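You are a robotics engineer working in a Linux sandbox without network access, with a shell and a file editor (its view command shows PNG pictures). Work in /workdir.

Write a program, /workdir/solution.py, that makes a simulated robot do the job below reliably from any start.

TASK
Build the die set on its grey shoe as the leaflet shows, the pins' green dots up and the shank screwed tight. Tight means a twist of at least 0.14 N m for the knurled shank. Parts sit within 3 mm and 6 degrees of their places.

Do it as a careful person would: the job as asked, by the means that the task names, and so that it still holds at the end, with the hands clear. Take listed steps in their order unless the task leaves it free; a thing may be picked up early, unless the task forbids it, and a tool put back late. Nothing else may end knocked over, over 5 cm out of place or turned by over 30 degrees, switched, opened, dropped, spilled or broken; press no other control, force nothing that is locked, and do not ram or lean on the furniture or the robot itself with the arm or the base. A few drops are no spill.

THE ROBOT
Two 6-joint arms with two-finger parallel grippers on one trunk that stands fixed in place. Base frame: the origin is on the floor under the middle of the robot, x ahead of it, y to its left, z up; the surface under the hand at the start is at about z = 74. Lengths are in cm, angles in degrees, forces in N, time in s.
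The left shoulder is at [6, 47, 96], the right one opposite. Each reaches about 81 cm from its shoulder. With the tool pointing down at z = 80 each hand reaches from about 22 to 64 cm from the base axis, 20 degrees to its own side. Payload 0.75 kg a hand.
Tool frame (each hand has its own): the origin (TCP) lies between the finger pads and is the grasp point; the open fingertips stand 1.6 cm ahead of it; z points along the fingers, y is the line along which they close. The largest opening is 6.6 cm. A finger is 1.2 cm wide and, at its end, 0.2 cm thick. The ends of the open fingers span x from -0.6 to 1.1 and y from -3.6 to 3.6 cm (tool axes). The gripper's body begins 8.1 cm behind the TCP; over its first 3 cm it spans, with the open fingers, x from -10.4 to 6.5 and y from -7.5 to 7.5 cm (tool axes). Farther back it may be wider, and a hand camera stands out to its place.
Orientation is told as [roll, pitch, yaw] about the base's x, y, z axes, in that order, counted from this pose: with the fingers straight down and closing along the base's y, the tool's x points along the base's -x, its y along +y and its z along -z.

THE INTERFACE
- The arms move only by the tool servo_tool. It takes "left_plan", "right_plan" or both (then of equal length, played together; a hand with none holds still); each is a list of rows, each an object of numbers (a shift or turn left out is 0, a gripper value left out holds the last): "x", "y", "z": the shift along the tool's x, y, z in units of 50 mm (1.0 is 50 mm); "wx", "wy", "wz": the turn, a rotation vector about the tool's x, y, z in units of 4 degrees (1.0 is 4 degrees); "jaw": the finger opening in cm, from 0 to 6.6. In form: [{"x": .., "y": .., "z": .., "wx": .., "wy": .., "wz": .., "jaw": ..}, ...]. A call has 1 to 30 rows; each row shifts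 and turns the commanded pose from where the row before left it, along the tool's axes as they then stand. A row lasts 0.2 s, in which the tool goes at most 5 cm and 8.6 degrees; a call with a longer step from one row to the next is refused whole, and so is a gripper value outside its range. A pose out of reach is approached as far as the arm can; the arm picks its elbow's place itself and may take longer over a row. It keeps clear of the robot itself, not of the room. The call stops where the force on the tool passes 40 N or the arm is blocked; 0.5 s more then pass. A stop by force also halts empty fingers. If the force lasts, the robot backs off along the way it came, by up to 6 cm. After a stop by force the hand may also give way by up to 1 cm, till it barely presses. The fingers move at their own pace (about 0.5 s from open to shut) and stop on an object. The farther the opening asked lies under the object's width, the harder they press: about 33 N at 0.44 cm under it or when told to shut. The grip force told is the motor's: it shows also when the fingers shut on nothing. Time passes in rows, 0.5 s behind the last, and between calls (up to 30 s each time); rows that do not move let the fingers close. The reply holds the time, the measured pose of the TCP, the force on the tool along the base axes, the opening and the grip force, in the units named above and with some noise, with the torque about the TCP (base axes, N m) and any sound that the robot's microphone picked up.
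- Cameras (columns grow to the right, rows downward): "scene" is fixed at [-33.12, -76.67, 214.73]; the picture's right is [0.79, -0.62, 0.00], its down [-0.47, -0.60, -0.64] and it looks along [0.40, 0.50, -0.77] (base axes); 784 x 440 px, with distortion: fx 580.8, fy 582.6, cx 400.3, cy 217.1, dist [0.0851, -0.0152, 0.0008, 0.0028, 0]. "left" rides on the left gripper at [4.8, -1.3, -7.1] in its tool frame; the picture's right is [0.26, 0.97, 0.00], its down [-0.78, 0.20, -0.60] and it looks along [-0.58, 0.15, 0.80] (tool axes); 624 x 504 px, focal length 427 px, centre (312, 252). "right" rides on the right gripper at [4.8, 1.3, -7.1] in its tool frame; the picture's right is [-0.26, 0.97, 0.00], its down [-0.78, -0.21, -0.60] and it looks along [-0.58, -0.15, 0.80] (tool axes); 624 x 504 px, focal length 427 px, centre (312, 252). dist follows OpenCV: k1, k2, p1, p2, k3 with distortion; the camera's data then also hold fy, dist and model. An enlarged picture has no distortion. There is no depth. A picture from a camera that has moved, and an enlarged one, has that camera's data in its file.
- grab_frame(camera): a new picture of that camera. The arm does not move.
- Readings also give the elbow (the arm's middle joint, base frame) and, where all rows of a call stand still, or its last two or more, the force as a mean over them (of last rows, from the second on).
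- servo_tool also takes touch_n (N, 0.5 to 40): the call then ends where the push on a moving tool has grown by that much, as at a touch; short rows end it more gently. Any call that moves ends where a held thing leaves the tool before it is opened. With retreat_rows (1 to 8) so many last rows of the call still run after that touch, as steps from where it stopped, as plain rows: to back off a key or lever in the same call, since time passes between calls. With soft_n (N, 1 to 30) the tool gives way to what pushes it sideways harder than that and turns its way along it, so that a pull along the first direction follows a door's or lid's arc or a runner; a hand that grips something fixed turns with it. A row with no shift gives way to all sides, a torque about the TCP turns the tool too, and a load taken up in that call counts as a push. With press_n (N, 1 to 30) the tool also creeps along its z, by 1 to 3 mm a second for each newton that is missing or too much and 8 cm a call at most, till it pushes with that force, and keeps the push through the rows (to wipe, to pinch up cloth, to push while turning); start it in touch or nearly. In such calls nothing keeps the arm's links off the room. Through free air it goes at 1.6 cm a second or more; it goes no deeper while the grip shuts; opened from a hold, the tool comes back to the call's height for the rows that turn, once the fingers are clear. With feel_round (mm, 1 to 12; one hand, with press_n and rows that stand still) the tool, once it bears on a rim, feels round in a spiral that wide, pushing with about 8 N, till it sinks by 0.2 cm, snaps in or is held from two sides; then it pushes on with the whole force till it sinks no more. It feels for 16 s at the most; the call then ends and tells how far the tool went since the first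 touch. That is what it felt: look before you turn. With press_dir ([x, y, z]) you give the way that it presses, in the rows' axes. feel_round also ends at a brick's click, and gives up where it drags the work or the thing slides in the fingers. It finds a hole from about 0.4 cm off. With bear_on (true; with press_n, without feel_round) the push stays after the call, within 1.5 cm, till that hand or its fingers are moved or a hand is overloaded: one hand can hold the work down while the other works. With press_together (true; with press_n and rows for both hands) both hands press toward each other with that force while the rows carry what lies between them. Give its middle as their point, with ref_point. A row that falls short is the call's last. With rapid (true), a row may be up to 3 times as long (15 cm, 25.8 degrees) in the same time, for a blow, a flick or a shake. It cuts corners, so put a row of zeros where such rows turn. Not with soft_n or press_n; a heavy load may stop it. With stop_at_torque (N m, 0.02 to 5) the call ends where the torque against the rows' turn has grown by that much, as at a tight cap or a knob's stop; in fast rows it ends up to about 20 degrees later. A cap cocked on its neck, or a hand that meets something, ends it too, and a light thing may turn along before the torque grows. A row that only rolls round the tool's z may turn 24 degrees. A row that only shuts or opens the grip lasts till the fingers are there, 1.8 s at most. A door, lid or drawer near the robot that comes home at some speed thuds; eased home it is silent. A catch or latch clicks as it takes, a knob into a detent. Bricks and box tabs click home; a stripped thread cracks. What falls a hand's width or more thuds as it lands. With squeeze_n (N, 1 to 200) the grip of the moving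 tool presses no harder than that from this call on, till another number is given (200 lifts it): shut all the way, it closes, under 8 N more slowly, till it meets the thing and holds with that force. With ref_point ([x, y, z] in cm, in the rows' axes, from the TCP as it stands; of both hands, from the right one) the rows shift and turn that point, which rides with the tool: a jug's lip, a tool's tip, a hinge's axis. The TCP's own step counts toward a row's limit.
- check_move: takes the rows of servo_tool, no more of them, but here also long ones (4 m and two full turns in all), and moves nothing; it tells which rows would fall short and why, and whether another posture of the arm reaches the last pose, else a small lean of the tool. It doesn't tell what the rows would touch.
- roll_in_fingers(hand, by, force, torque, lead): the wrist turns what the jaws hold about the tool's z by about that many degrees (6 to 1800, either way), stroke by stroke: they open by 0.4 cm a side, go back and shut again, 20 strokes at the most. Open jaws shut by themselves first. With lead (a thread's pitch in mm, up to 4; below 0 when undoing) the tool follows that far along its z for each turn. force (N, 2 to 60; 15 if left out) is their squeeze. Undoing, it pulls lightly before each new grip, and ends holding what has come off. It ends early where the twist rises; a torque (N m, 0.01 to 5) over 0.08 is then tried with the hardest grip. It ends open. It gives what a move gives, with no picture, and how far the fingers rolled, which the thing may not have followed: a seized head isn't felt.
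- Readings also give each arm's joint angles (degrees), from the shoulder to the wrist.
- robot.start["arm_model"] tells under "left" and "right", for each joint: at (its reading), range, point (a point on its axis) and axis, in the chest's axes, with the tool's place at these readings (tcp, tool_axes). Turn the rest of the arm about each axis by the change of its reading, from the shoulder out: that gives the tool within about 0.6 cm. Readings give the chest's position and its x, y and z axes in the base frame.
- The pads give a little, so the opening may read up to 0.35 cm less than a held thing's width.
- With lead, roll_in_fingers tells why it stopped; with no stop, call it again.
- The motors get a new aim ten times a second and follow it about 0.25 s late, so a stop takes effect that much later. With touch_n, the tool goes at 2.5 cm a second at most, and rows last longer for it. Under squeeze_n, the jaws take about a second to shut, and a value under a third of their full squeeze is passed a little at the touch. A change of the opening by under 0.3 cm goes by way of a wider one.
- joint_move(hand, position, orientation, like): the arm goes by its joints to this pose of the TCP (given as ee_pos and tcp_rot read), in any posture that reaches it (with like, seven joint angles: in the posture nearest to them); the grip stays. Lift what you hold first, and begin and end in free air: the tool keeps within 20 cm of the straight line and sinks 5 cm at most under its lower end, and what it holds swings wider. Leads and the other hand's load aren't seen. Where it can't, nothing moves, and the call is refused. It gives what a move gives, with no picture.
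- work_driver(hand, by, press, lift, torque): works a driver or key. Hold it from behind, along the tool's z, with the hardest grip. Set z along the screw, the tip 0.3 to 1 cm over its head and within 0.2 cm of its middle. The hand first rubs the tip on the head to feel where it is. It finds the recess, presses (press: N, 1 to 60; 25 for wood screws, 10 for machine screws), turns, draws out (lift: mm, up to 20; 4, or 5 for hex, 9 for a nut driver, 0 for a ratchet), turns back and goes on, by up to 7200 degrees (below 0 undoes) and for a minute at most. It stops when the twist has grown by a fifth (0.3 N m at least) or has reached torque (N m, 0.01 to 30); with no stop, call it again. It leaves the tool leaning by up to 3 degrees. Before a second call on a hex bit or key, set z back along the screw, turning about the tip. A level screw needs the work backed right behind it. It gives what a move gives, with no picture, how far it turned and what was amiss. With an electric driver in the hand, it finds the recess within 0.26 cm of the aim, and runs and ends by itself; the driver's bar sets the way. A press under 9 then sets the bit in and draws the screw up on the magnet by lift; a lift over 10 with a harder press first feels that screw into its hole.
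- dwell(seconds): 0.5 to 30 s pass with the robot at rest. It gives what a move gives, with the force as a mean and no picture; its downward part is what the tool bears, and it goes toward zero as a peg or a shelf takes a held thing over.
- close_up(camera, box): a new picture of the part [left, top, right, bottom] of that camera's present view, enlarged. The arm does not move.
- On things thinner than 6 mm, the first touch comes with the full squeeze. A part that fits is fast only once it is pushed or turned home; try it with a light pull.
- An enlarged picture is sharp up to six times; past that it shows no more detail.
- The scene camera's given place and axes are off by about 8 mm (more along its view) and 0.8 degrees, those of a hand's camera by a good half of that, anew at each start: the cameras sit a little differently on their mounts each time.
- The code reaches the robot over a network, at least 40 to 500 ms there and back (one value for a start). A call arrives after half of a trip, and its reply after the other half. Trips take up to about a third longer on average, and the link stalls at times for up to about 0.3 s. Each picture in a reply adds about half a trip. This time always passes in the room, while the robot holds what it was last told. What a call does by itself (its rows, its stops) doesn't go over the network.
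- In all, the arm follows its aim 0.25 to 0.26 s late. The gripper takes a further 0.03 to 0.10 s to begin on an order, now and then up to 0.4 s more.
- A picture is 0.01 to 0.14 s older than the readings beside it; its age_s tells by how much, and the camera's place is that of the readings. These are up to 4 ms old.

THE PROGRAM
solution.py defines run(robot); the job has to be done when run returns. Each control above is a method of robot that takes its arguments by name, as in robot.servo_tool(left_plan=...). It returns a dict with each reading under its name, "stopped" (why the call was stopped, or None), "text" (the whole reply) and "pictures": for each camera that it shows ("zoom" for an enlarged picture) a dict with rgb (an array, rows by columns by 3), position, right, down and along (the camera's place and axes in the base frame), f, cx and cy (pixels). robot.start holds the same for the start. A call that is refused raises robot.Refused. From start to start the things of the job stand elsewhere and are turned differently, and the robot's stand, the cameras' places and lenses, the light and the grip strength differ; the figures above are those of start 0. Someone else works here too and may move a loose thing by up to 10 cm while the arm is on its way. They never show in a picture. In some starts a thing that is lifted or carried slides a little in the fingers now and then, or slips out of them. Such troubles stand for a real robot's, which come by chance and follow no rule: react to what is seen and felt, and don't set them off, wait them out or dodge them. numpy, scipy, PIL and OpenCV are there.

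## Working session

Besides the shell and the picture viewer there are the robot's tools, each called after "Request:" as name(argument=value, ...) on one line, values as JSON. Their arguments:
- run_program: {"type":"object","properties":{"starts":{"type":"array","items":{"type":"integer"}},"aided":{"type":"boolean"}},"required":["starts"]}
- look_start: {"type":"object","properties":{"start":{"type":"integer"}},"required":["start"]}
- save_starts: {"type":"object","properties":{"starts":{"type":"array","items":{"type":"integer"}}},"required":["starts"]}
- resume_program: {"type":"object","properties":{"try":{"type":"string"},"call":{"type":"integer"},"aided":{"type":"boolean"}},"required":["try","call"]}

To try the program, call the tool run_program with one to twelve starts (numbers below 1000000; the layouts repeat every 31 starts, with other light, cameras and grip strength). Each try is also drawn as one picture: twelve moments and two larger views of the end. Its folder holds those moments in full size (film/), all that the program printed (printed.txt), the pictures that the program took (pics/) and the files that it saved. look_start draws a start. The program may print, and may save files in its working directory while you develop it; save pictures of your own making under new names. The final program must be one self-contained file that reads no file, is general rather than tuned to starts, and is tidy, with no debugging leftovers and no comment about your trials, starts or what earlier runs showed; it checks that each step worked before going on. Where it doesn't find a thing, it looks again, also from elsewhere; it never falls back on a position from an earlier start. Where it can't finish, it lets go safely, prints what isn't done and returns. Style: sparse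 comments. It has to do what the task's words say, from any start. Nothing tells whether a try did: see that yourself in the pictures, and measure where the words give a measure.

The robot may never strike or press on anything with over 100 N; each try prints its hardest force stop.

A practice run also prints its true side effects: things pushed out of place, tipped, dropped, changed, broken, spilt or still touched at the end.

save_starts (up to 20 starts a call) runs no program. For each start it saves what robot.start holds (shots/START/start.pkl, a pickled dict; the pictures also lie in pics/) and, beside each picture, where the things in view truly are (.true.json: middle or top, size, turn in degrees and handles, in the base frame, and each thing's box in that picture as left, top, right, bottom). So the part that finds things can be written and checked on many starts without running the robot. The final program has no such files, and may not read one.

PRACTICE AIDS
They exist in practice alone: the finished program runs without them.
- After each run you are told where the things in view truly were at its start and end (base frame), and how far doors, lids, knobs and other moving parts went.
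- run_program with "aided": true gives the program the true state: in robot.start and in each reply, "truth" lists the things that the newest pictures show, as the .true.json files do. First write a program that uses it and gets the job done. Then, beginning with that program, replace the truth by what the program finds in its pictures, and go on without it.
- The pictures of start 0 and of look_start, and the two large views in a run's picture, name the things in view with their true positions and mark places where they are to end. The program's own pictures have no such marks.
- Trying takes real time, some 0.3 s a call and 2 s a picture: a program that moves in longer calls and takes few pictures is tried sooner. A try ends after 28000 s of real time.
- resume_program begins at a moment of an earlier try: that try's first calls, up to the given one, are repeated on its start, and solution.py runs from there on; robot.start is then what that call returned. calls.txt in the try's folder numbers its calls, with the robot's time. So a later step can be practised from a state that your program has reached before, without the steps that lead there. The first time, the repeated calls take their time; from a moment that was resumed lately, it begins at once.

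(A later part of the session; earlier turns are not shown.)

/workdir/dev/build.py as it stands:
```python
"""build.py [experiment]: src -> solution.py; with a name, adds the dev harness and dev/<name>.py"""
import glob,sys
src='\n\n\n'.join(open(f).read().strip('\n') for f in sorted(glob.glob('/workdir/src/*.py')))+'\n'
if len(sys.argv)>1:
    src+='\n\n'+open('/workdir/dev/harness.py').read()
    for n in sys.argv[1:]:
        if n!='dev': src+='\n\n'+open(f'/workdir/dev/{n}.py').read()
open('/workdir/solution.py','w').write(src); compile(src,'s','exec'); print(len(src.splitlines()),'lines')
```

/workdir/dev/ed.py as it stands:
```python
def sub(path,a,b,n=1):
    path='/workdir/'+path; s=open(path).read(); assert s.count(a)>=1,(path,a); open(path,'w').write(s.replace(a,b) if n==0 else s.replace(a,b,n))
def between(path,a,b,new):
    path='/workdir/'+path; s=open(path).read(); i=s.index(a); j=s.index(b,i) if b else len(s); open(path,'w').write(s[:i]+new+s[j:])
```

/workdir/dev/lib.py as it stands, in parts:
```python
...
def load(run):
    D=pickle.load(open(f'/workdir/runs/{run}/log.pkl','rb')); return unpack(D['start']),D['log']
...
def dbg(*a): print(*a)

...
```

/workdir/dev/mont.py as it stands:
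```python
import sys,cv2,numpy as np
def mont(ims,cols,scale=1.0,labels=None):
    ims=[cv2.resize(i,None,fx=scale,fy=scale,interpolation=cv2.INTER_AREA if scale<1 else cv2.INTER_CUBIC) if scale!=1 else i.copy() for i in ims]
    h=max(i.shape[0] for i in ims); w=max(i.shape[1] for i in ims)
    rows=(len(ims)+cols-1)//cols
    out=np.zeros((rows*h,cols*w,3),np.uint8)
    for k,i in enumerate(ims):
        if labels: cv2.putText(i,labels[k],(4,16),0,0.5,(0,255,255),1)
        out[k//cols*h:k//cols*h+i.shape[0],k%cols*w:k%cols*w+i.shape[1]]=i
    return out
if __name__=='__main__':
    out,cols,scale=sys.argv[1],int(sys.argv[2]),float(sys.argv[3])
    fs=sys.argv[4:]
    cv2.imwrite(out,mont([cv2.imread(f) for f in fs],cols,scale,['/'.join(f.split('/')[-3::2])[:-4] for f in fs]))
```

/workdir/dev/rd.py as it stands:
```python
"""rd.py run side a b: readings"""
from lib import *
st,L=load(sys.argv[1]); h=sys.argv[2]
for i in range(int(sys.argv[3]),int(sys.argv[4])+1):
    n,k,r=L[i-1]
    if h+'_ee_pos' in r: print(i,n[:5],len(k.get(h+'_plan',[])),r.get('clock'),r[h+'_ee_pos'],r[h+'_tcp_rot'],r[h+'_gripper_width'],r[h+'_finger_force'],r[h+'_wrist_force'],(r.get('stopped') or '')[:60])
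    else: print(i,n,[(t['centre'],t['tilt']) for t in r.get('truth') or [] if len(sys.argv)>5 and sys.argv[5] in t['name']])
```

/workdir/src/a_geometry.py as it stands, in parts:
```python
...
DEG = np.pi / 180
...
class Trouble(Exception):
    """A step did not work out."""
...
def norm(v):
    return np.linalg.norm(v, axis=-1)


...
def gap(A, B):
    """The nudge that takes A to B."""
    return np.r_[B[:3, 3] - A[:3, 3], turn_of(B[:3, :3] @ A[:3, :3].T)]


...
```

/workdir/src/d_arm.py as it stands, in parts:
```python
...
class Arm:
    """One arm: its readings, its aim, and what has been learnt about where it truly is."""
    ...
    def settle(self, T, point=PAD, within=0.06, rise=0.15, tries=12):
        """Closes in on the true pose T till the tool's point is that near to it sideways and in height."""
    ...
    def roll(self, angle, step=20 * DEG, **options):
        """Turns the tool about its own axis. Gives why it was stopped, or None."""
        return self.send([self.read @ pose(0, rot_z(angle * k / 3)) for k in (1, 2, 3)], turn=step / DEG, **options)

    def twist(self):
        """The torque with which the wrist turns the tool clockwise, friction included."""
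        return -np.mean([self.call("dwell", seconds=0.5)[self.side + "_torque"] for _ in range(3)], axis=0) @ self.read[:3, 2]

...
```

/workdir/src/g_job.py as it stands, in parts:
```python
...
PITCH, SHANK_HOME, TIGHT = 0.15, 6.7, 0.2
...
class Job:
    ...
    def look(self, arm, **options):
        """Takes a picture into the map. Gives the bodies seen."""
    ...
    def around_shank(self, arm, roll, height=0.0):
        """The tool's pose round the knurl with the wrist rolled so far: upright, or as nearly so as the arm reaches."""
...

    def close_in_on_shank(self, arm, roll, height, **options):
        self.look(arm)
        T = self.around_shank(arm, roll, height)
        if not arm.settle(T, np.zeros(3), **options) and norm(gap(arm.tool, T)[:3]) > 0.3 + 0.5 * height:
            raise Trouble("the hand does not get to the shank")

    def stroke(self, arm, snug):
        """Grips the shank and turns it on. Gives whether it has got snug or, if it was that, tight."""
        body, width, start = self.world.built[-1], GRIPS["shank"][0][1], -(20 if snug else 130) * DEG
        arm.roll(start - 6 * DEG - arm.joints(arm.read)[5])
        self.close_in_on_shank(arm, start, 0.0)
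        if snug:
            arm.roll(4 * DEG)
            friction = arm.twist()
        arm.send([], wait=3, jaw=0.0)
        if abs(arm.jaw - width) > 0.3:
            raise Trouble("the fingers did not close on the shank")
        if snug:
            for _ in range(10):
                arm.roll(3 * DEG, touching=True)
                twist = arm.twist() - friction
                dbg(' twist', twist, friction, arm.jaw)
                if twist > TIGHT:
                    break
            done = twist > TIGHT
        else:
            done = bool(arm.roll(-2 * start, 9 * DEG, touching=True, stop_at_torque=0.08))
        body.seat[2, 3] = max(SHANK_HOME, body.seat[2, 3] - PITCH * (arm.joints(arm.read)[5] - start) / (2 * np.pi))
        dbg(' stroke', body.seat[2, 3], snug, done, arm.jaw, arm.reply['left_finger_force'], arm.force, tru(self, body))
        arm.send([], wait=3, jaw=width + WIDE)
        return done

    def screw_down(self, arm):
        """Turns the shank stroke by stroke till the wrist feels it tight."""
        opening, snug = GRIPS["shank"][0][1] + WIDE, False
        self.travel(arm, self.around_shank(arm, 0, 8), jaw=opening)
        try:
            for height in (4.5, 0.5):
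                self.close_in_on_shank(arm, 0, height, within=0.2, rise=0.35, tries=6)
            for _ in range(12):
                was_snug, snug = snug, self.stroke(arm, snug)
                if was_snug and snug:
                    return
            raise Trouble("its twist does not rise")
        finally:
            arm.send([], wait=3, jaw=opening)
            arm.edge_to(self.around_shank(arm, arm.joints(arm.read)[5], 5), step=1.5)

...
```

```bash
cd /workdir; cat > dev/yaws.py <<'E'
from lib import *
for run in sorted(sum((glob.glob(f'runs/{a}*') for a in sys.argv[1:]),[])):
    st,L=load(run[5:]); Y=[]; tq=[]
    for n,k,r in L:
        for t in r.get('truth') or []:
            if 'shank' in t['name'] and 83<t['centre'][2]<84 and n=='grab_frame' and t['tilt']<2: Y.append(t['yaw'])
        if n=='dwell': tq.append(r['left_torque'][2])
        if 'torque grew' in (r.get('stopped') or ''): tq.append(100+r['left_torque'][2]); tq+=tq[-1:]*2
    if Y: print(run[5:],[int(y) for y in Y[-11:]],np.array(tq).reshape(-1,3).mean(1).round(2))
E
python3 dev/yaws.py 025 026; dev/d 019_start47 | cut -c1-150 | tail -40
```

```text
025_start103 [-109, -109, -109, -109, -9, 91, -168, -68, 33, 168, 161] [99.85  0.04  0.13  0.23  0.24]
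025_start117 [134, 134, 134, 134, -125, -25, 76, 176, -84, 148, 146] [99.79 -0.03  0.21]
025_start125 [155, 155, 155, 155, -102, -2, 99, -160, -60, 153, 150] [99.84 -0.01  0.18  0.18]
025_start127 [156, 156, 156, 156] []
025_start128 [-178, -178, -178, -178, -76, 24, 124, -134, -34, 177, 174] [99.9  -0.01  0.1   0.2 ]
026_start119 [-50, -50, -50, -50, 50, 151, -109, -8, 92, -55, -60] [99.8  -0.    0.09  0.25]
026_start127 [154, 154, 154, 154, -108, -5, 91, -169, -67, 165, 162] [99.84 -0.    0.06  0.19  0.22]
026_start134 [-111, -111, -111, -111, -11, 89, -171, -70, 30, -97, -102] [99.85  0.06  0.22  0.27]
026_start135 [63, 63, 63, 63, 164, -95, 5, 107, -154, 53, 50] [99.76 -0.    0.11  0.24]
026_start136 [123, 123, 123, 123, -136, -36, 64, 165, -94, 131, 127] [99.87  0.04  0.22  0.29]
026_start138 [156, -103, -103, -103, -103, -2, 99, -160, -60, 170, 163] [99.86  0.    0.11  0.18  0.25]
[2] a [(80.7, -18.0), (74.0, -90.0), (79.3, -90.0)] q5 -0.9 [41.85 15.88 84.13] [0.23, 0.08, 0.02] 3.53 19.9 []
[4] 0 [(80.7, -24.0), (74.0, -90.0), (79.3, -90.0)] q5 5.0 [41.85 15.88 84.13] [0.07, 0.15, 0.1] 3.53 19.2 []
[6] 1 [(80.7, -30.0), (74.0, -90.0), (79.3, -90.0)] q5 10.8 [41.84 15.88 84.13] [-0.11, 0.01, 0.07] 3.53 19.6 []
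[8] 2 [(80.7, -37.0), (74.0, -90.0), (79.3, -90.0)] q5 17.3 [41.84 15.87 84.12] [0.24, 0.01, 0.01] 3.53 19.5 []
[10] 3 [(80.7, -43.0), (74.0, -90.0), (79.3, -91.0)] q5 23.5 [41.81 15.88 84.13] [0.27, 0.03, 0.01] 3.53 18.9 []
[12] 4 [(80.7, -48.0), (74.0, -90.0), (79.3, -91.0)] q5 29.2 [41.81 15.87 84.12] [0.19, -0.08, 0.02] 3.53 19.5 []
[14] 5 [(80.7, -54.0), (74.0, -90.0), (79.3, -91.0)] q5 34.7 [41.81 15.87 84.12] [-0.09, 0.06, 0.09] 3.53 19.4 []
[16] 6 [(80.7, -60.0), (74.0, -90.0), (79.3, -91.0)] q5 40.7 [41.81 15.87 84.12] [-0.12, 0.01, 0.11] 3.53 19.0 []
[18] 7 [(80.7, -66.0), (74.0, -90.0), (79.3, -91.0)] q5 46.5 [41.81 15.87 84.12] [-0.08, -0.03, 0.14] 3.53 19.8 []
[20] 8 [(80.7, -71.0), (74.0, -90.0), (79.3, -91.0)] q5 52.2 [41.81 15.87 84.12] [-0.21, -0.06, 0.19] 3.53 18.8 []
[22] 9 [(80.7, -77.0), (74.0, -90.0), (79.3, -91.0)] q5 58.0 [41.82 15.88 84.12] [-0.04, 0.06, 0.25] 3.53 19.8 []
[24] 10 [(80.7, -82.0), (74.0, -90.0), (79.3, -91.0)] q5 63.5 [41.83 15.88 84.13] [-0.09, 0.01, 0.25] 3.53 19.5 []
[26] 11 [(80.7, -87.0), (74.0, -90.0), (79.3, -92.0)] q5 69.4 [41.84 15.88 84.13] [0.04, 0.13, 0.29] 3.56 19.6 []
[28] 12 [(80.7, -88.0), (74.0, -90.0), (79.3, -92.0)] q5 75.7 [41.92 16. 84.12] [-0.11, -0.06, 0.31] 3.56 20.0 []
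[30] 13 [(80.7, -88.0), (74.0, -90.0), (79.3, -92.0)] q5 81.9 [42.05 16.14 84.13] [-0.13, -0.03, 0.22] 3.53 18.5 []
[32] 14 [(80.7, -93.0), (74.0, -90.0), (79.3, -92.0)] q5 87.8 [42.1 16.15 84.13] [0.24, 0.05, 0.25] 3.53 18.6 []
[34] 15 [(80.7, -94.0), (74.0, -90.0), (79.3, -91.0)] q5 93.7 [42.15 16.24 84.15] [0.17, 0.06, 0.08] 3.49 18.0 []
[36] 16 [(80.7, -92.0), (74.0, -90.0), (79.3, -90.0)] q5 100.6 [42.24 16.35 84.16] [0.02, -0.09, 0.14] 3.38 17.0 []
[38] 17 [(80.7, -92.0), (74.0, -90.0), (79.3, -90.0)] q5 107.1 [42.36 16.4 84.2] [-0.16, -0.29, -0.02] 3.2 16.9 []
[40] 18 [(80.7, -92.0), (74.0, -90.0), (79.2, -90.0)] q5 113.5 [42.67 16.48 84.25] [0.12, 0.11, -0.03] 2.81 17.6 []
[42] 19 [(80.7, -92.0), (74.0, -90.0), (79.2, -90.0)] q5 118.9 [42.82 16.46 84.38] [0.04, -0.19, 0.08] 2.48 16.4 []
[44] 20 [(80.7, -91.0), (74.0, -90.0), (79.2, -90.0)] q5 124.0 [42.87 16.41 84.48] [-0.09, -0.19, 0.18] 2.27 18.9 []
[46] 21 [(80.7, -90.0), (74.0, -90.0), (79.2, -90.0)] q5 130.9 [43.2 16.17 84.74] [-0.1, -0.09, 0.03] 0.0 8.3 []
[47] STOPPED stopped in row 1 (left hand): the held thing left the tool; the commanded pose is now the measured one
[49] 0 [(80.7, -91.0), (74.0, -90.0), (79.2, -90.0)] q5 136.4 [43.28 16.21 84.81] [-0.18, -0.13, 0.07] 0.0 25.7 []
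[51] 1 [(80.7, -91.0), (74.0, -90.0), (79.2, -90.0)] q5 142.8 [43.31 16.25 84.83] [-0.11, 0.0, 0.05] 0.0 26.2 []
[53] 2 [(80.7, -90.0), (74.0, -90.0), (79.2, -90.0)] q5 148.6 [43.33 16.28 84.8] [-0.11, -0.01, 0.07] 0.0 25.4 []
[55] 3 [(80.7, -90.0), (74.0, -90.0), (79.2, -90.0)] q5 154.8 [43.35 16.3 84.81] [-0.04, -0.19, -0.04] 0.0 26.1 []
[57] 4 [(80.7, -90.0), (74.0, -90.0), (79.2, -90.0)] q5 160.5 [43.41 16.2 84.86] [-0.01, 0.06, 0.06] 0.0 25.5 []
```

```bash
cd /workdir/dev; python3 - <<'E'
from ed import *
between('src/g_job.py','''            for _ in range(10):
                arm.roll(3 * DEG''','''        else:
            done = bool(''','''            twists = [0.0]
            while len(twists) < 11 and sum(t > TIGHT for t in twists) < 3 and twists[-1] < 1.45 * TIGHT and arm.jaw > width - 0.25:
                arm.roll(3 * DEG, touching=True)
                twists.append(arm.twist() - friction)
            dbg(' twist', np.array(twists), friction, arm.jaw)
            done = np.mean(sorted(twists)[-2:]) > TIGHT
''')
E
cd ..; sed -i "s/r\[h+'_wrist_force'\],/r[h+'_wrist_force'],r[h+'_joint angles'][1:4:2],/" dev/rd.py; dev/d start138 | awk -F'[][]' '($2>=125 && $2<=141)' | sed -E 's/([0-9]\.[0-9]{2})[0-9]+/\1/g' | cut -c1-240;  python3 dev/rd.py 026_start138 left 128 140 pin;  python3 dev/rd.py 026_start138 left 588 604
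```

```text
[125] PIC left 0.5s shoe:0.90/0.99 pin:0.76/0.96 post:0.81/0.98 button:0.73/0.95 | absent []
[125] sits True [-0.05 -0.08 0.14] 1.0 1.09 ([47.0, 10.5, 77.1], [75.4, 78.7], 0, -21.0)
[125] ===== pin left 24 0.0 [60.74 9.37] 0 -> [51.29 5.17 74.5] 0 36
[127] PIC left 0.3s pin:0.66/0.92 | absent []
[130] PIC left 0.1s pin:0.68/0.92 | absent []
[137] slide? -0.07 4.4
[137] SLID pin [0.3 -0.12 -3.23 -1.15 -2.75 0.02] 0.94
[137] PIC left 0.1s pin:0.64/0.64 | absent []
[137] TROUBLE the pin has slid in the fingers
[138] STOPPED stopped in row 4 (left hand): the force on the tool passed its limit at 40 N (the readings are from after the stop); the commanded pose is now the measured one
[140] SLID pin [-0.21 0.12 0.19 0.32 0.5 0.01] 1.85
[140] PIC left 0.2s bush:0.83/0.87 pin:0.90/1.00 button:0.85/0.77 shoe:0.92/0.99 | absent []
128 servo 7 258.0 [59.19, 10.26, 84.66] [-4.4, -25.2, -25.9] 3.78 0.0 [-11.8, 7.8, 0.9] [50.8, 53.9] 
129 servo 3 259.5 [59.07, 10.39, 84.56] [-4.5, -25.2, -25.5] 3.78 0.0 [12.5, -8.4, -4.4] [50.5, 54.7] 
130 grab_frame [([31.8, 31.1, 77.6], 0), ([61.2, 9.0, 77.6], 0)]
131 servo 11 263.5 [60.76, 9.3, 80.11] [-4.4, -25.3, -26.0] 3.78 0.0 [-14.7, 10.5, 2.1] [59.6, 45.8] 
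132 servo 1 264.6 [60.87, 9.53, 79.85] [-4.2, -24.6, -25.4] 3.78 0.0 [-11.2, 6.8, 1.7] [60.4, 44.5] 
133 servo 1 265.8 [60.95, 9.44, 78.98] [-4.6, -24.6, -25.8] 3.78 0.0 [-14.5, 8.3, 3.2] [61.6, 43.8] 
134 servo 2 267.1 [61.18, 9.41, 79.08] [-4.4, -25.2, -25.7] 3.78 0.1 [6.7, -3.5, -1.1] [61.6, 43.7] 
135 servo 3 268.9 [61.17, 9.4, 79.08] [-4.3, -25.2, -25.6] 2.15 24.2 [2.8, -1.3, 0.0] [61.6, 43.7] 
136 servo 6 271.1 [61.05, 9.41, 82.09] [-4.3, -25.1, -25.9] 2.15 25.7 [-1.5, 0.9, -0.9] [58.9, 43.2] 
137 grab_frame [([31.8, 31.1, 77.6], 0), ([60.9, 9.3, 77.7], 1)]
138 servo 13 275.1 [60.22, 9.95, 83.16] [-3.9, -22.7, -26.1] 2.15 24.9 [-6.1, 3.1, 0.1] [57.1, 43.9] stopped in row 4 (left hand): the force on the tool passed i
139 servo 22 280.5 [51.76, 23.81, 86.2] [-4.5, -25.0, -24.4] 2.15 25.1 [5.3, -3.3, -0.8] [24.5, 99.1] 
140 grab_frame [([31.8, 31.1, 77.6], 0), ([51.4, 23.5, 81.7], 1)]
588 servo 15 1038.6 [51.79, 10.25, 84.86] [1.2, 3.8, 98.8] 5.26 0.1 [14.6, -10.0, 0.3] [55.9, 40.0] 
589 grab_frame []
590 servo 4 1041.3 [51.44, 10.37, 84.0] [2.1, 3.3, 93.6] 5.26 0.0 [-14.5, 10.7, -0.6] [56.7, 40.1] 
591 servo 3 1042.8 [51.49, 10.48, 83.93] [1.9, 3.0, 92.9] 5.26 0.1 [9.4, -7.2, -2.4] [56.8, 40.1] 
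592 servo 1 1044.0 [51.51, 10.46, 83.96] [1.8, 3.0, 92.8] 5.26 0.1 [14.0, -10.4, -2.4] [56.7, 40.1] 
593 servo 1 1045.1 [51.51, 10.37, 84.12] [1.8, 3.4, 92.9] 5.26 0.0 [18.8, -13.2, -0.7] [56.5, 40.2] 
594 servo 2 1046.4 [51.75, 10.32, 84.52] [1.1, 3.6, 92.8] 5.26 0.0 [-3.8, 2.0, 1.0] [56.4, 39.7] 
595 servo 3 1048.0 [51.43, 10.61, 83.66] [1.8, 2.7, 92.8] 5.26 0.1 [4.2, -3.7, 2.0] [56.6, 41.0] 
596 servo 3 1049.5 [51.71, 10.3, 84.53] [1.2, 3.6, 92.8] 5.26 0.1 [-5.8, 4.6, -2.0] [56.5, 39.5] 
597 servo 3 1051.0 [51.69, 10.2, 84.36] [1.3, 3.9, 92.8] 5.26 0.1 [-5.7, 3.8, 1.1] [56.5, 39.7] 
598 servo 3 1052.7 [51.81, 10.4, 84.43] [1.0, 3.3, 92.7] 5.26 0.1 [13.2, -9.1, 0.3] [56.6, 39.5] 
599 servo 2 1054.0 [51.6, 10.31, 84.24] [1.7, 3.5, 93.1] 5.26 0.1 [0.3, -1.0, 0.0] [56.6, 39.8] 
600 servo 1 1055.1 [51.56, 10.51, 84.05] [1.6, 3.0, 93.1] 5.26 0.1 [1.1, -0.2, -0.9] [56.6, 40.2] 
601 servo 1 1056.2 [51.82, 10.31, 84.64] [1.0, 3.5, 92.7] 5.26 0.1 [-3.6, 3.0, 0.1] [56.6, 39.2] 
602 servo 3 1057.8 [51.85, 10.28, 84.63] [0.9, 3.6, 92.7] 5.26 0.1 [5.3, -3.7, 1.0] [56.6, 39.2] 
603 servo 5 1059.7 [51.33, 10.6, 88.08] [1.0, 3.7, 92.9] 5.26 0.1 [0.3, -0.8, -5.1] [53.2, 39.1] 
604 servo 22 1065.1 [50.79, 10.9, 92.64] [-3.9, -5.3, -37.0] 5.26 0.2 [-1.9, 1.6, -5.3] [45.9, 44.4] 
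```

```bash
cd /workdir/dev; python3 - <<'E'
from ed import *
between('src/g_job.py','    def close_in_on_shank','    def stroke','''    def close_in_on_shank(self, arm, roll, height):
        self.look(arm)
        T = self.around_shank(arm, roll, height)
        arm.settle(T, np.zeros(3), within=0.2 if height else 0.09, rise=0.35 if height else 0.2)
        if norm(gap(arm.tool, T)[:3] * [1, 1, 0.4]) > 0.4 + 0.3 * height:
            raise Trouble("the hand does not get to the shank")

''')
sub('src/g_job.py','self.close_in_on_shank(arm, 0, height, within=0.2, rise=0.35, tries=6)','self.close_in_on_shank(arm, 0, height)')
E
cat > x_drop.py <<'E'
_call=Arm.call; _D={'rng':None,'n':collections.Counter()}
P_DROP=dict(button=.3,post=.4,pin=.3,spring=.15,bush=.2,plate=.25,punch=.35,shank=.5)
def _c(arm,name,**k):
    rng=_D['rng']=_D['rng'] or np.random.default_rng(int(abs(arm.robot.start['left_ee_pos'][0])*1000+abs(arm.robot.start['pictures']['left']['position'][1])*977))
    rows=k.get(arm.side+'_plan',[])
    if arm.held and len(rows)>=9 and sum(abs(r.get('x',0))+abs(r.get('y',0)) for r in rows)>2 and not _D['n'][arm.held.kind] and rng.random()<P_DROP[arm.held.kind]:
        _D['n'][arm.held.kind]+=1; j=int(rng.integers(1,len(rows)-2)); rows=[dict(r) for r in rows[:j+2]]+[{'x':0.}]*2+[{'jaw':0.}]*4
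        rows[j]['jaw']=min(6.6,arm.jaw+.6); dbg('DROP',arm.held.kind,j)
        r=_call(arm,name,**{arm.side+'_plan':rows[:30]}); r['stopped']='drop'; return r
    return _call(arm,name,**k)
Arm.call=_c
E
cd ..; python3 dev/build.py x_drop
```

```text
1936 lines
```

Request:
run_program(starts=[140,141,142,143], aided=true)

```text
start 140: the program ran to its end; ended at 1395 s after 641 calls; force stops 0; side effects: none; picture: runs/027_start140/film.png
truly, at the start (base frame, cm): passed pin middle [58.9, 20.1, 77.6], turned 167.0 degrees; die spring middle [29.2, 12.1, 75.1], turned -21.0 degrees; guide bush middle [22.6, 21.8, 75.0], turned -163.0 degrees; passed pin middle [28.8, 22.6, 77.6], turned 164.0 degrees; die spring middle [44.3, 34.2, 75.1], turned 129.0 degrees; guide bush middle [54.9, 34.4, 75.0], turned 172.0 degrees; die button middle [29.8, 0.5, 78.1], turned -87.0 degrees; stop post middle [30.4, -11.5, 78.6], turned -87.0 degrees; top plate middle [51.4, 17.8, 75.1], turned -77.0 degrees; round punch middle [46.6, -0.8, 76.4], turned 1.0 degrees; knurled shank middle [41.2, -12.2, 76.4], turned -64.0 degrees; punch holder middle [30.1, -5.5, 76.0], turned -87.0 degrees; die shoe middle [40.1, 15.5, 75.2], turned -90.0 degrees; leaflet middle [73.6, 11.0, 87.3], turned -92.0 degrees
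truly, at the end (base frame, cm): passed pin middle [41.8, 21.0, 78.1], turned 136.0 degrees; guide bush middle [41.9, 21.0, 79.7], turned -32.0 degrees; passed pin middle [41.8, 9.9, 78.1], turned 164.0 degrees; guide bush middle [41.9, 9.8, 79.7], turned 133.0 degrees; stop post middle [37.0, 15.5, 77.1], turned -69.0 degrees; top plate middle [41.9, 15.4, 80.4], turned -90.0 degrees; round punch middle [41.9, 15.4, 80.4], turned 13.0 degrees; knurled shank middle [44.9, -9.5, 75.7], turned -117.0 degrees; spool carton middle [30.6, -45.5, 75.6], turned -87.0 degrees; card box left inner wall middle [36.6, -57.6, 74.1], turned to 0.0 degrees (shut 90.0, open 0.0); card box left wall top middle [36.6, -61.0, 74.1], turned to 0.0 degrees (shut 90.0, open 0.0); card box left front ear middle [26.9, -65.0, 74.1], turned to 0.0 degrees (shut 90.0, open 0.0); card box left outer wall middle [36.6, -64.5, 74.1], turned to 0.0 degrees (shut 90.0, open 0.0); card box left back ear middle [46.3, -65.0, 74.1], turned to 0.0 degrees (shut 90.0, open 0.0)
truly, parts that move: card box left inner wall turns from 90 (shut) to 0 (open) degrees: 0 at the start, 0 to 0 on the way, 0 at the end; card box left wall top turns from 90 (shut) to 0 (open) degrees: 0 at the start, 0 to 0 on the way, 0 at the end; card box left outer wall turns from 90 (shut) to 0 (open) degrees: 0 at the start, 0 to 0 on the way, 0 at the end; card box left back ear turns from 90 (shut) to 0 (open) degrees: 0 at the start, 0 to 0 on the way, 0 at the end; card box left front ear turns from 90 (shut) to 0 (open) degrees: 0 at the start, 0 to 0 on the way, 0 at the end
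Stopped, as the shank did not get to its place: the fingers did not close on the shank. Not done: shank, tightening the shank.

start 141: the program ran to its end; ended at 1470 s after 639 calls; force stops 0; side effects: none; picture: runs/027_start141/film.png
truly, at the start (base frame, cm): passed pin middle [36.6, 23.5, 77.6], turned -106.0 degrees; die spring middle [26.0, 23.9, 75.1], turned -114.0 degrees; guide bush middle [22.2, 2.2, 75.0], turned 48.0 degrees; passed pin middle [43.3, 31.9, 77.6], turned -45.0 degrees; die spring middle [46.4, 9.3, 75.1], turned 141.0 degrees; guide bush middle [29.8, 40.9, 75.0], turned -38.0 degrees; die button middle [23.5, -10.9, 78.1], turned -77.0 degrees; stop post middle [26.1, -22.6, 78.6], turned -77.0 degrees; top plate middle [45.6, -7.8, 75.1], turned 82.0 degrees; round punch middle [36.1, -14.2, 76.4], turned -84.0 degrees; knurled shank middle [36.6, -23.0, 76.4], turned -47.0 degrees; punch holder middle [24.8, -16.8, 76.0], turned -77.0 degrees; die shoe middle [35.1, 10.5, 75.2], turned -90.0 degrees; leaflet middle [68.3, 12.4, 87.3], turned -87.0 degrees
truly, at the end (base frame, cm): passed pin middle [36.8, 16.1, 78.1], turned -106.0 degrees; die spring middle [36.8, 16.1, 77.6], turned -105.0 degrees; guide bush middle [36.8, 4.9, 79.7], turned 159.0 degrees; passed pin middle [36.8, 4.9, 78.1], turned -76.0 degrees; die spring middle [36.8, 4.8, 77.6], turned 131.0 degrees; guide bush middle [36.8, 16.1, 79.7], turned -59.0 degrees; die button middle [36.8, 10.5, 76.6], turned -33.0 degrees; stop post middle [32.0, 10.5, 77.1], turned -60.0 degrees; top plate middle [36.8, 10.4, 80.4], turned 90.0 degrees; round punch middle [36.8, 10.4, 80.4], turned -160.0 degrees; knurled shank middle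 [20.1, -6.2, 75.7], turned -156.0 degrees; spool carton middle [25.6, -50.5, 75.6], turned -87.0 degrees; card box left inner wall middle [31.6, -62.6, 74.1], turned to 0.0 degrees (shut 90.0, open 0.0); card box left wall top middle [31.6, -66.0, 74.1], turned to 0.0 degrees (shut 90.0, open 0.0); card box left outer wall middle [31.6, -69.5, 74.1], turned to 0.0 degrees (shut 90.0, open 0.0); punch holder middle [24.8, -16.6, 76.0], turned -77.0 degrees
truly, parts that move: card box left inner wall turns from 90 (shut) to 0 (open) degrees: 0 at the start, 0 to 0 on the way, 0 at the end; card box left front ear turns from 90 (shut) to 0 (open) degrees: 0 at the start, 0 to 0 on the way, 0 at the end; card box left wall top turns from 90 (shut) to 0 (open) degrees: 0 at the start, 0 to 0 on the way, 0 at the end; card box left outer wall turns from 90 (shut) to 0 (open) degrees: 0 at the start, 0 to 0 on the way, 0 at the end
Stopped, as the shank did not get to its place: the shank is not where it was. Not done: shank, tightening the shank.

start 142: the program ran to its end; ended at 1244 s after 708 calls; force stops 0; side effects: none; picture: runs/027_start142/film.png
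truly, at the start (base frame, cm): passed pin middle [31.1, 42.3, 77.6], turned -25.0 degrees; die spring middle [54.6, 26.2, 75.1], turned 77.0 degrees; passed pin middle [53.2, 18.6, 77.6], turned 128.0 degrees; die spring middle [25.2, 33.3, 75.1], turned 89.0 degrees; guide bush middle [24.3, 6.4, 75.0], turned 9.0 degrees; die button middle [27.4, -7.0, 78.1], turned -73.0 degrees; stop post middle [30.8, -18.5, 78.6], turned -73.0 degrees; top plate middle [57.4, -16.4, 75.1], turned -120.0 degrees; round punch middle [37.5, -1.0, 76.4], turned 121.0 degrees; knurled shank middle [38.8, -13.4, 76.4], turned -91.0 degrees; die shoe middle [40.1, 15.5, 75.2], turned -90.0 degrees; punch holder middle [29.1, -12.7, 76.0], turned -73.0 degrees; leaflet middle [70.0, 15.2, 87.3], turned -87.0 degrees
truly, at the end (base frame, cm): passed pin middle [41.9, 21.1, 78.1], turned 0.0 degrees; die spring middle [41.8, 9.9, 77.6], turned 75.0 degrees; guide bush middle [41.9, 21.1, 79.7], turned 134.0 degrees; passed pin middle [41.7, 9.9, 78.1], turned 107.0 degrees; guide bush middle [41.7, 9.9, 79.7], turned -2.0 degrees; stop post middle [37.0, 15.5, 77.1], turned -51.0 degrees; top plate middle [41.8, 15.5, 80.4], turned -92.0 degrees; knurled shank middle [41.8, 15.5, 83.2], turned -120.0 degrees; spool carton middle [30.6, -45.5, 75.6], turned -87.0 degrees; card box left inner wall middle [36.6, -57.6, 74.1], turned to 0.0 degrees (shut 90.0, open 0.0); card box left wall top middle [36.6, -61.0, 74.1], turned to 0.0 degrees (shut 90.0, open 0.0); card box left front ear middle [26.9, -65.0, 74.1], turned to 0.0 degrees (shut 90.0, open 0.0); card box left outer wall middle [36.6, -64.5, 74.1], turned to 0.0 degrees (shut 90.0, open 0.0); card box left back ear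 middle [46.3, -65.0, 74.1], turned to 0.0 degrees (shut 90.0, open 0.0)
truly, parts that move: card box left inner wall turns from 90 (shut) to 0 (open) degrees: 0 at the start, 0 to 0 on the way, 0 at the end; card box left wall top turns from 90 (shut) to 0 (open) degrees: 0 at the start, 0 to 0 on the way, 0 at the end; card box left outer wall turns from 90 (shut) to 0 (open) degrees: 0 at the start, 0 to 0 on the way, 0 at the end; card box left back ear turns from 90 (shut) to 0 (open) degrees: 0 at the start, 0 to 0 on the way, 0 at the end; card box left front ear turns from 90 (shut) to 0 (open) degrees: 0 at the start, 0 to 0 on the way, 0 at the end
The die set is built and its shank is tight.

start 143: the program ran to its end; ended at 3559 s after 1038 calls; force stops 10, the hardest at 40 N; side effects: none; picture: runs/027_start143/film.png
truly, at the start (base frame, cm): passed pin middle [45.3, 40.6, 77.6], turned 119.0 degrees; die spring middle [58.4, 10.1, 75.1], turned 57.0 degrees; guide bush middle [30.4, 4.3, 75.0], turned -82.0 degrees; passed pin middle [35.1, 39.4, 77.6], turned 112.0 degrees; die spring middle [36.3, 2.8, 75.1], turned -50.0 degrees; guide bush middle [49.1, 25.2, 75.0], turned -83.0 degrees; die button middle [34.9, -9.5, 78.1], turned -99.0 degrees; stop post middle [33.0, -21.4, 78.6], turned -99.0 degrees; top plate middle [51.3, -10.5, 75.1], turned -149.0 degrees; round punch middle [45.6, -28.4, 76.4], turned 10.0 degrees; knurled shank middle [32.3, 15.8, 76.4], turned 30.0 degrees; die shoe middle [45.1, 10.5, 75.2], turned -90.0 degrees; punch holder middle [33.9, -15.4, 76.0], turned -99.0 degrees; leaflet middle [73.3, 10.8, 87.3], turned -86.0 degrees
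truly, at the end (base frame, cm): passed pin middle [46.8, 4.9, 78.1], turned 89.0 degrees; die spring middle [46.8, 16.1, 77.6], turned 147.0 degrees; guide bush middle [46.8, 4.9, 79.7], turned -72.0 degrees; passed pin middle [46.8, 16.1, 78.1], turned 82.0 degrees; guide bush middle [46.8, 16.1, 79.7], turned -95.0 degrees; die button middle [46.8, 10.5, 76.6], turned -82.0 degrees; stop post middle [42.0, 10.5, 77.1], turned -88.0 degrees; top plate middle [43.5, 6.1, 79.2], turned -102.0 degrees; round punch middle [45.6, -28.4, 76.4], turned 10.0 degrees; knurled shank middle [32.3, 15.8, 76.4], turned 30.0 degrees; spool carton middle [35.6, -50.5, 75.6], turned -87.0 degrees; card box left inner wall middle [41.6, -62.6, 74.1], turned to 0.0 degrees (shut 90.0, open 0.0); card box left front ear middle [31.9, -70.0, 74.1], turned to 0.0 degrees (shut 90.0, open 0.0); card box left wall top middle [41.6, -66.0, 74.1], turned to 0.0 degrees (shut 90.0, open 0.0); card box left outer wall middle [41.6, -69.5, 74.1], turned to 0.0 degrees (shut 90.0, open 0.0); punch holder middle [33.9, -15.0, 76.0], turned -99.0 degrees
truly, parts that move: card box left inner wall turns from 90 (shut) to 0 (open) degrees: 0 at the start, 0 to 0 on the way, 0 at the end; card box left front ear turns from 90 (shut) to 0 (open) degrees: 0 at the start, 0 to 0 on the way, 0 at the end; card box left wall top turns from 90 (shut) to 0 (open) degrees: 0 at the start, 0 to 0 on the way, 0 at the end; card box left outer wall turns from 90 (shut) to 0 (open) degrees: 0 at the start, 0 to 0 on the way, 0 at the end; card box left back ear turns from 90 (shut) to 0 (open) degrees: 0 at the start, 0 to 0 on the way, 0 at the end
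Stopped, as the plate did not get to its place: the arm does not get there. Not done: plate, punch, shank, tightening the shank.
```

```bash
cd /workdir; ls; ls dev src; wc -l src/*; ls runs | tail -20
```

```text
dev
pics
runs
shots
solution.py
src
start0
v
dev:
bodyfit.py
build.py
d
ed.py
errm.py
fing.py
fits.py
fr.py
fr2.py
fr3.py
fr4.py
harness.py
held.py
jl.py
k0.py
lib.py
meet.py
mont.py
oc.py
ov.py
over.py
plan_all.py
plan_drop.py
posefit.py
poses.pkl
rd.py
reach.py
replay8.py
s
shapefit.py
shots.py
slides.py
standfit.py
standfit2.py
sv.py
t1.py
t2.py
t3.py
t_disc.py
t_front.py
t_held.py
t_held2.py
t_ident.py
t_slide.py
tx.py
x_drop.py
x_probe.py
x_restore.py
x_resume.py
x_screw.py
x_screw2.py
x_stand.py
x_step.py
x_survey.py
x_try.py
yaws.py

src:
a_geometry.py
b_shapes.py
c_view.py
d_arm.py
e_map.py
f_plan.py
g_job.py
   98 src/a_geometry.py
  178 src/b_shapes.py
  214 src/c_view.py
  235 src/d_arm.py
  498 src/e_map.py
  198 src/f_plan.py
  438 src/g_job.py
 1859 total
023_start109
023_start117
023_start119
024_start1
025_start103
025_start117
025_start119
025_start125
025_start127
025_start128
026_start119
026_start127
026_start134
026_start135
026_start136
026_start138
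027_start140
027_start141
027_start142
027_start143
```

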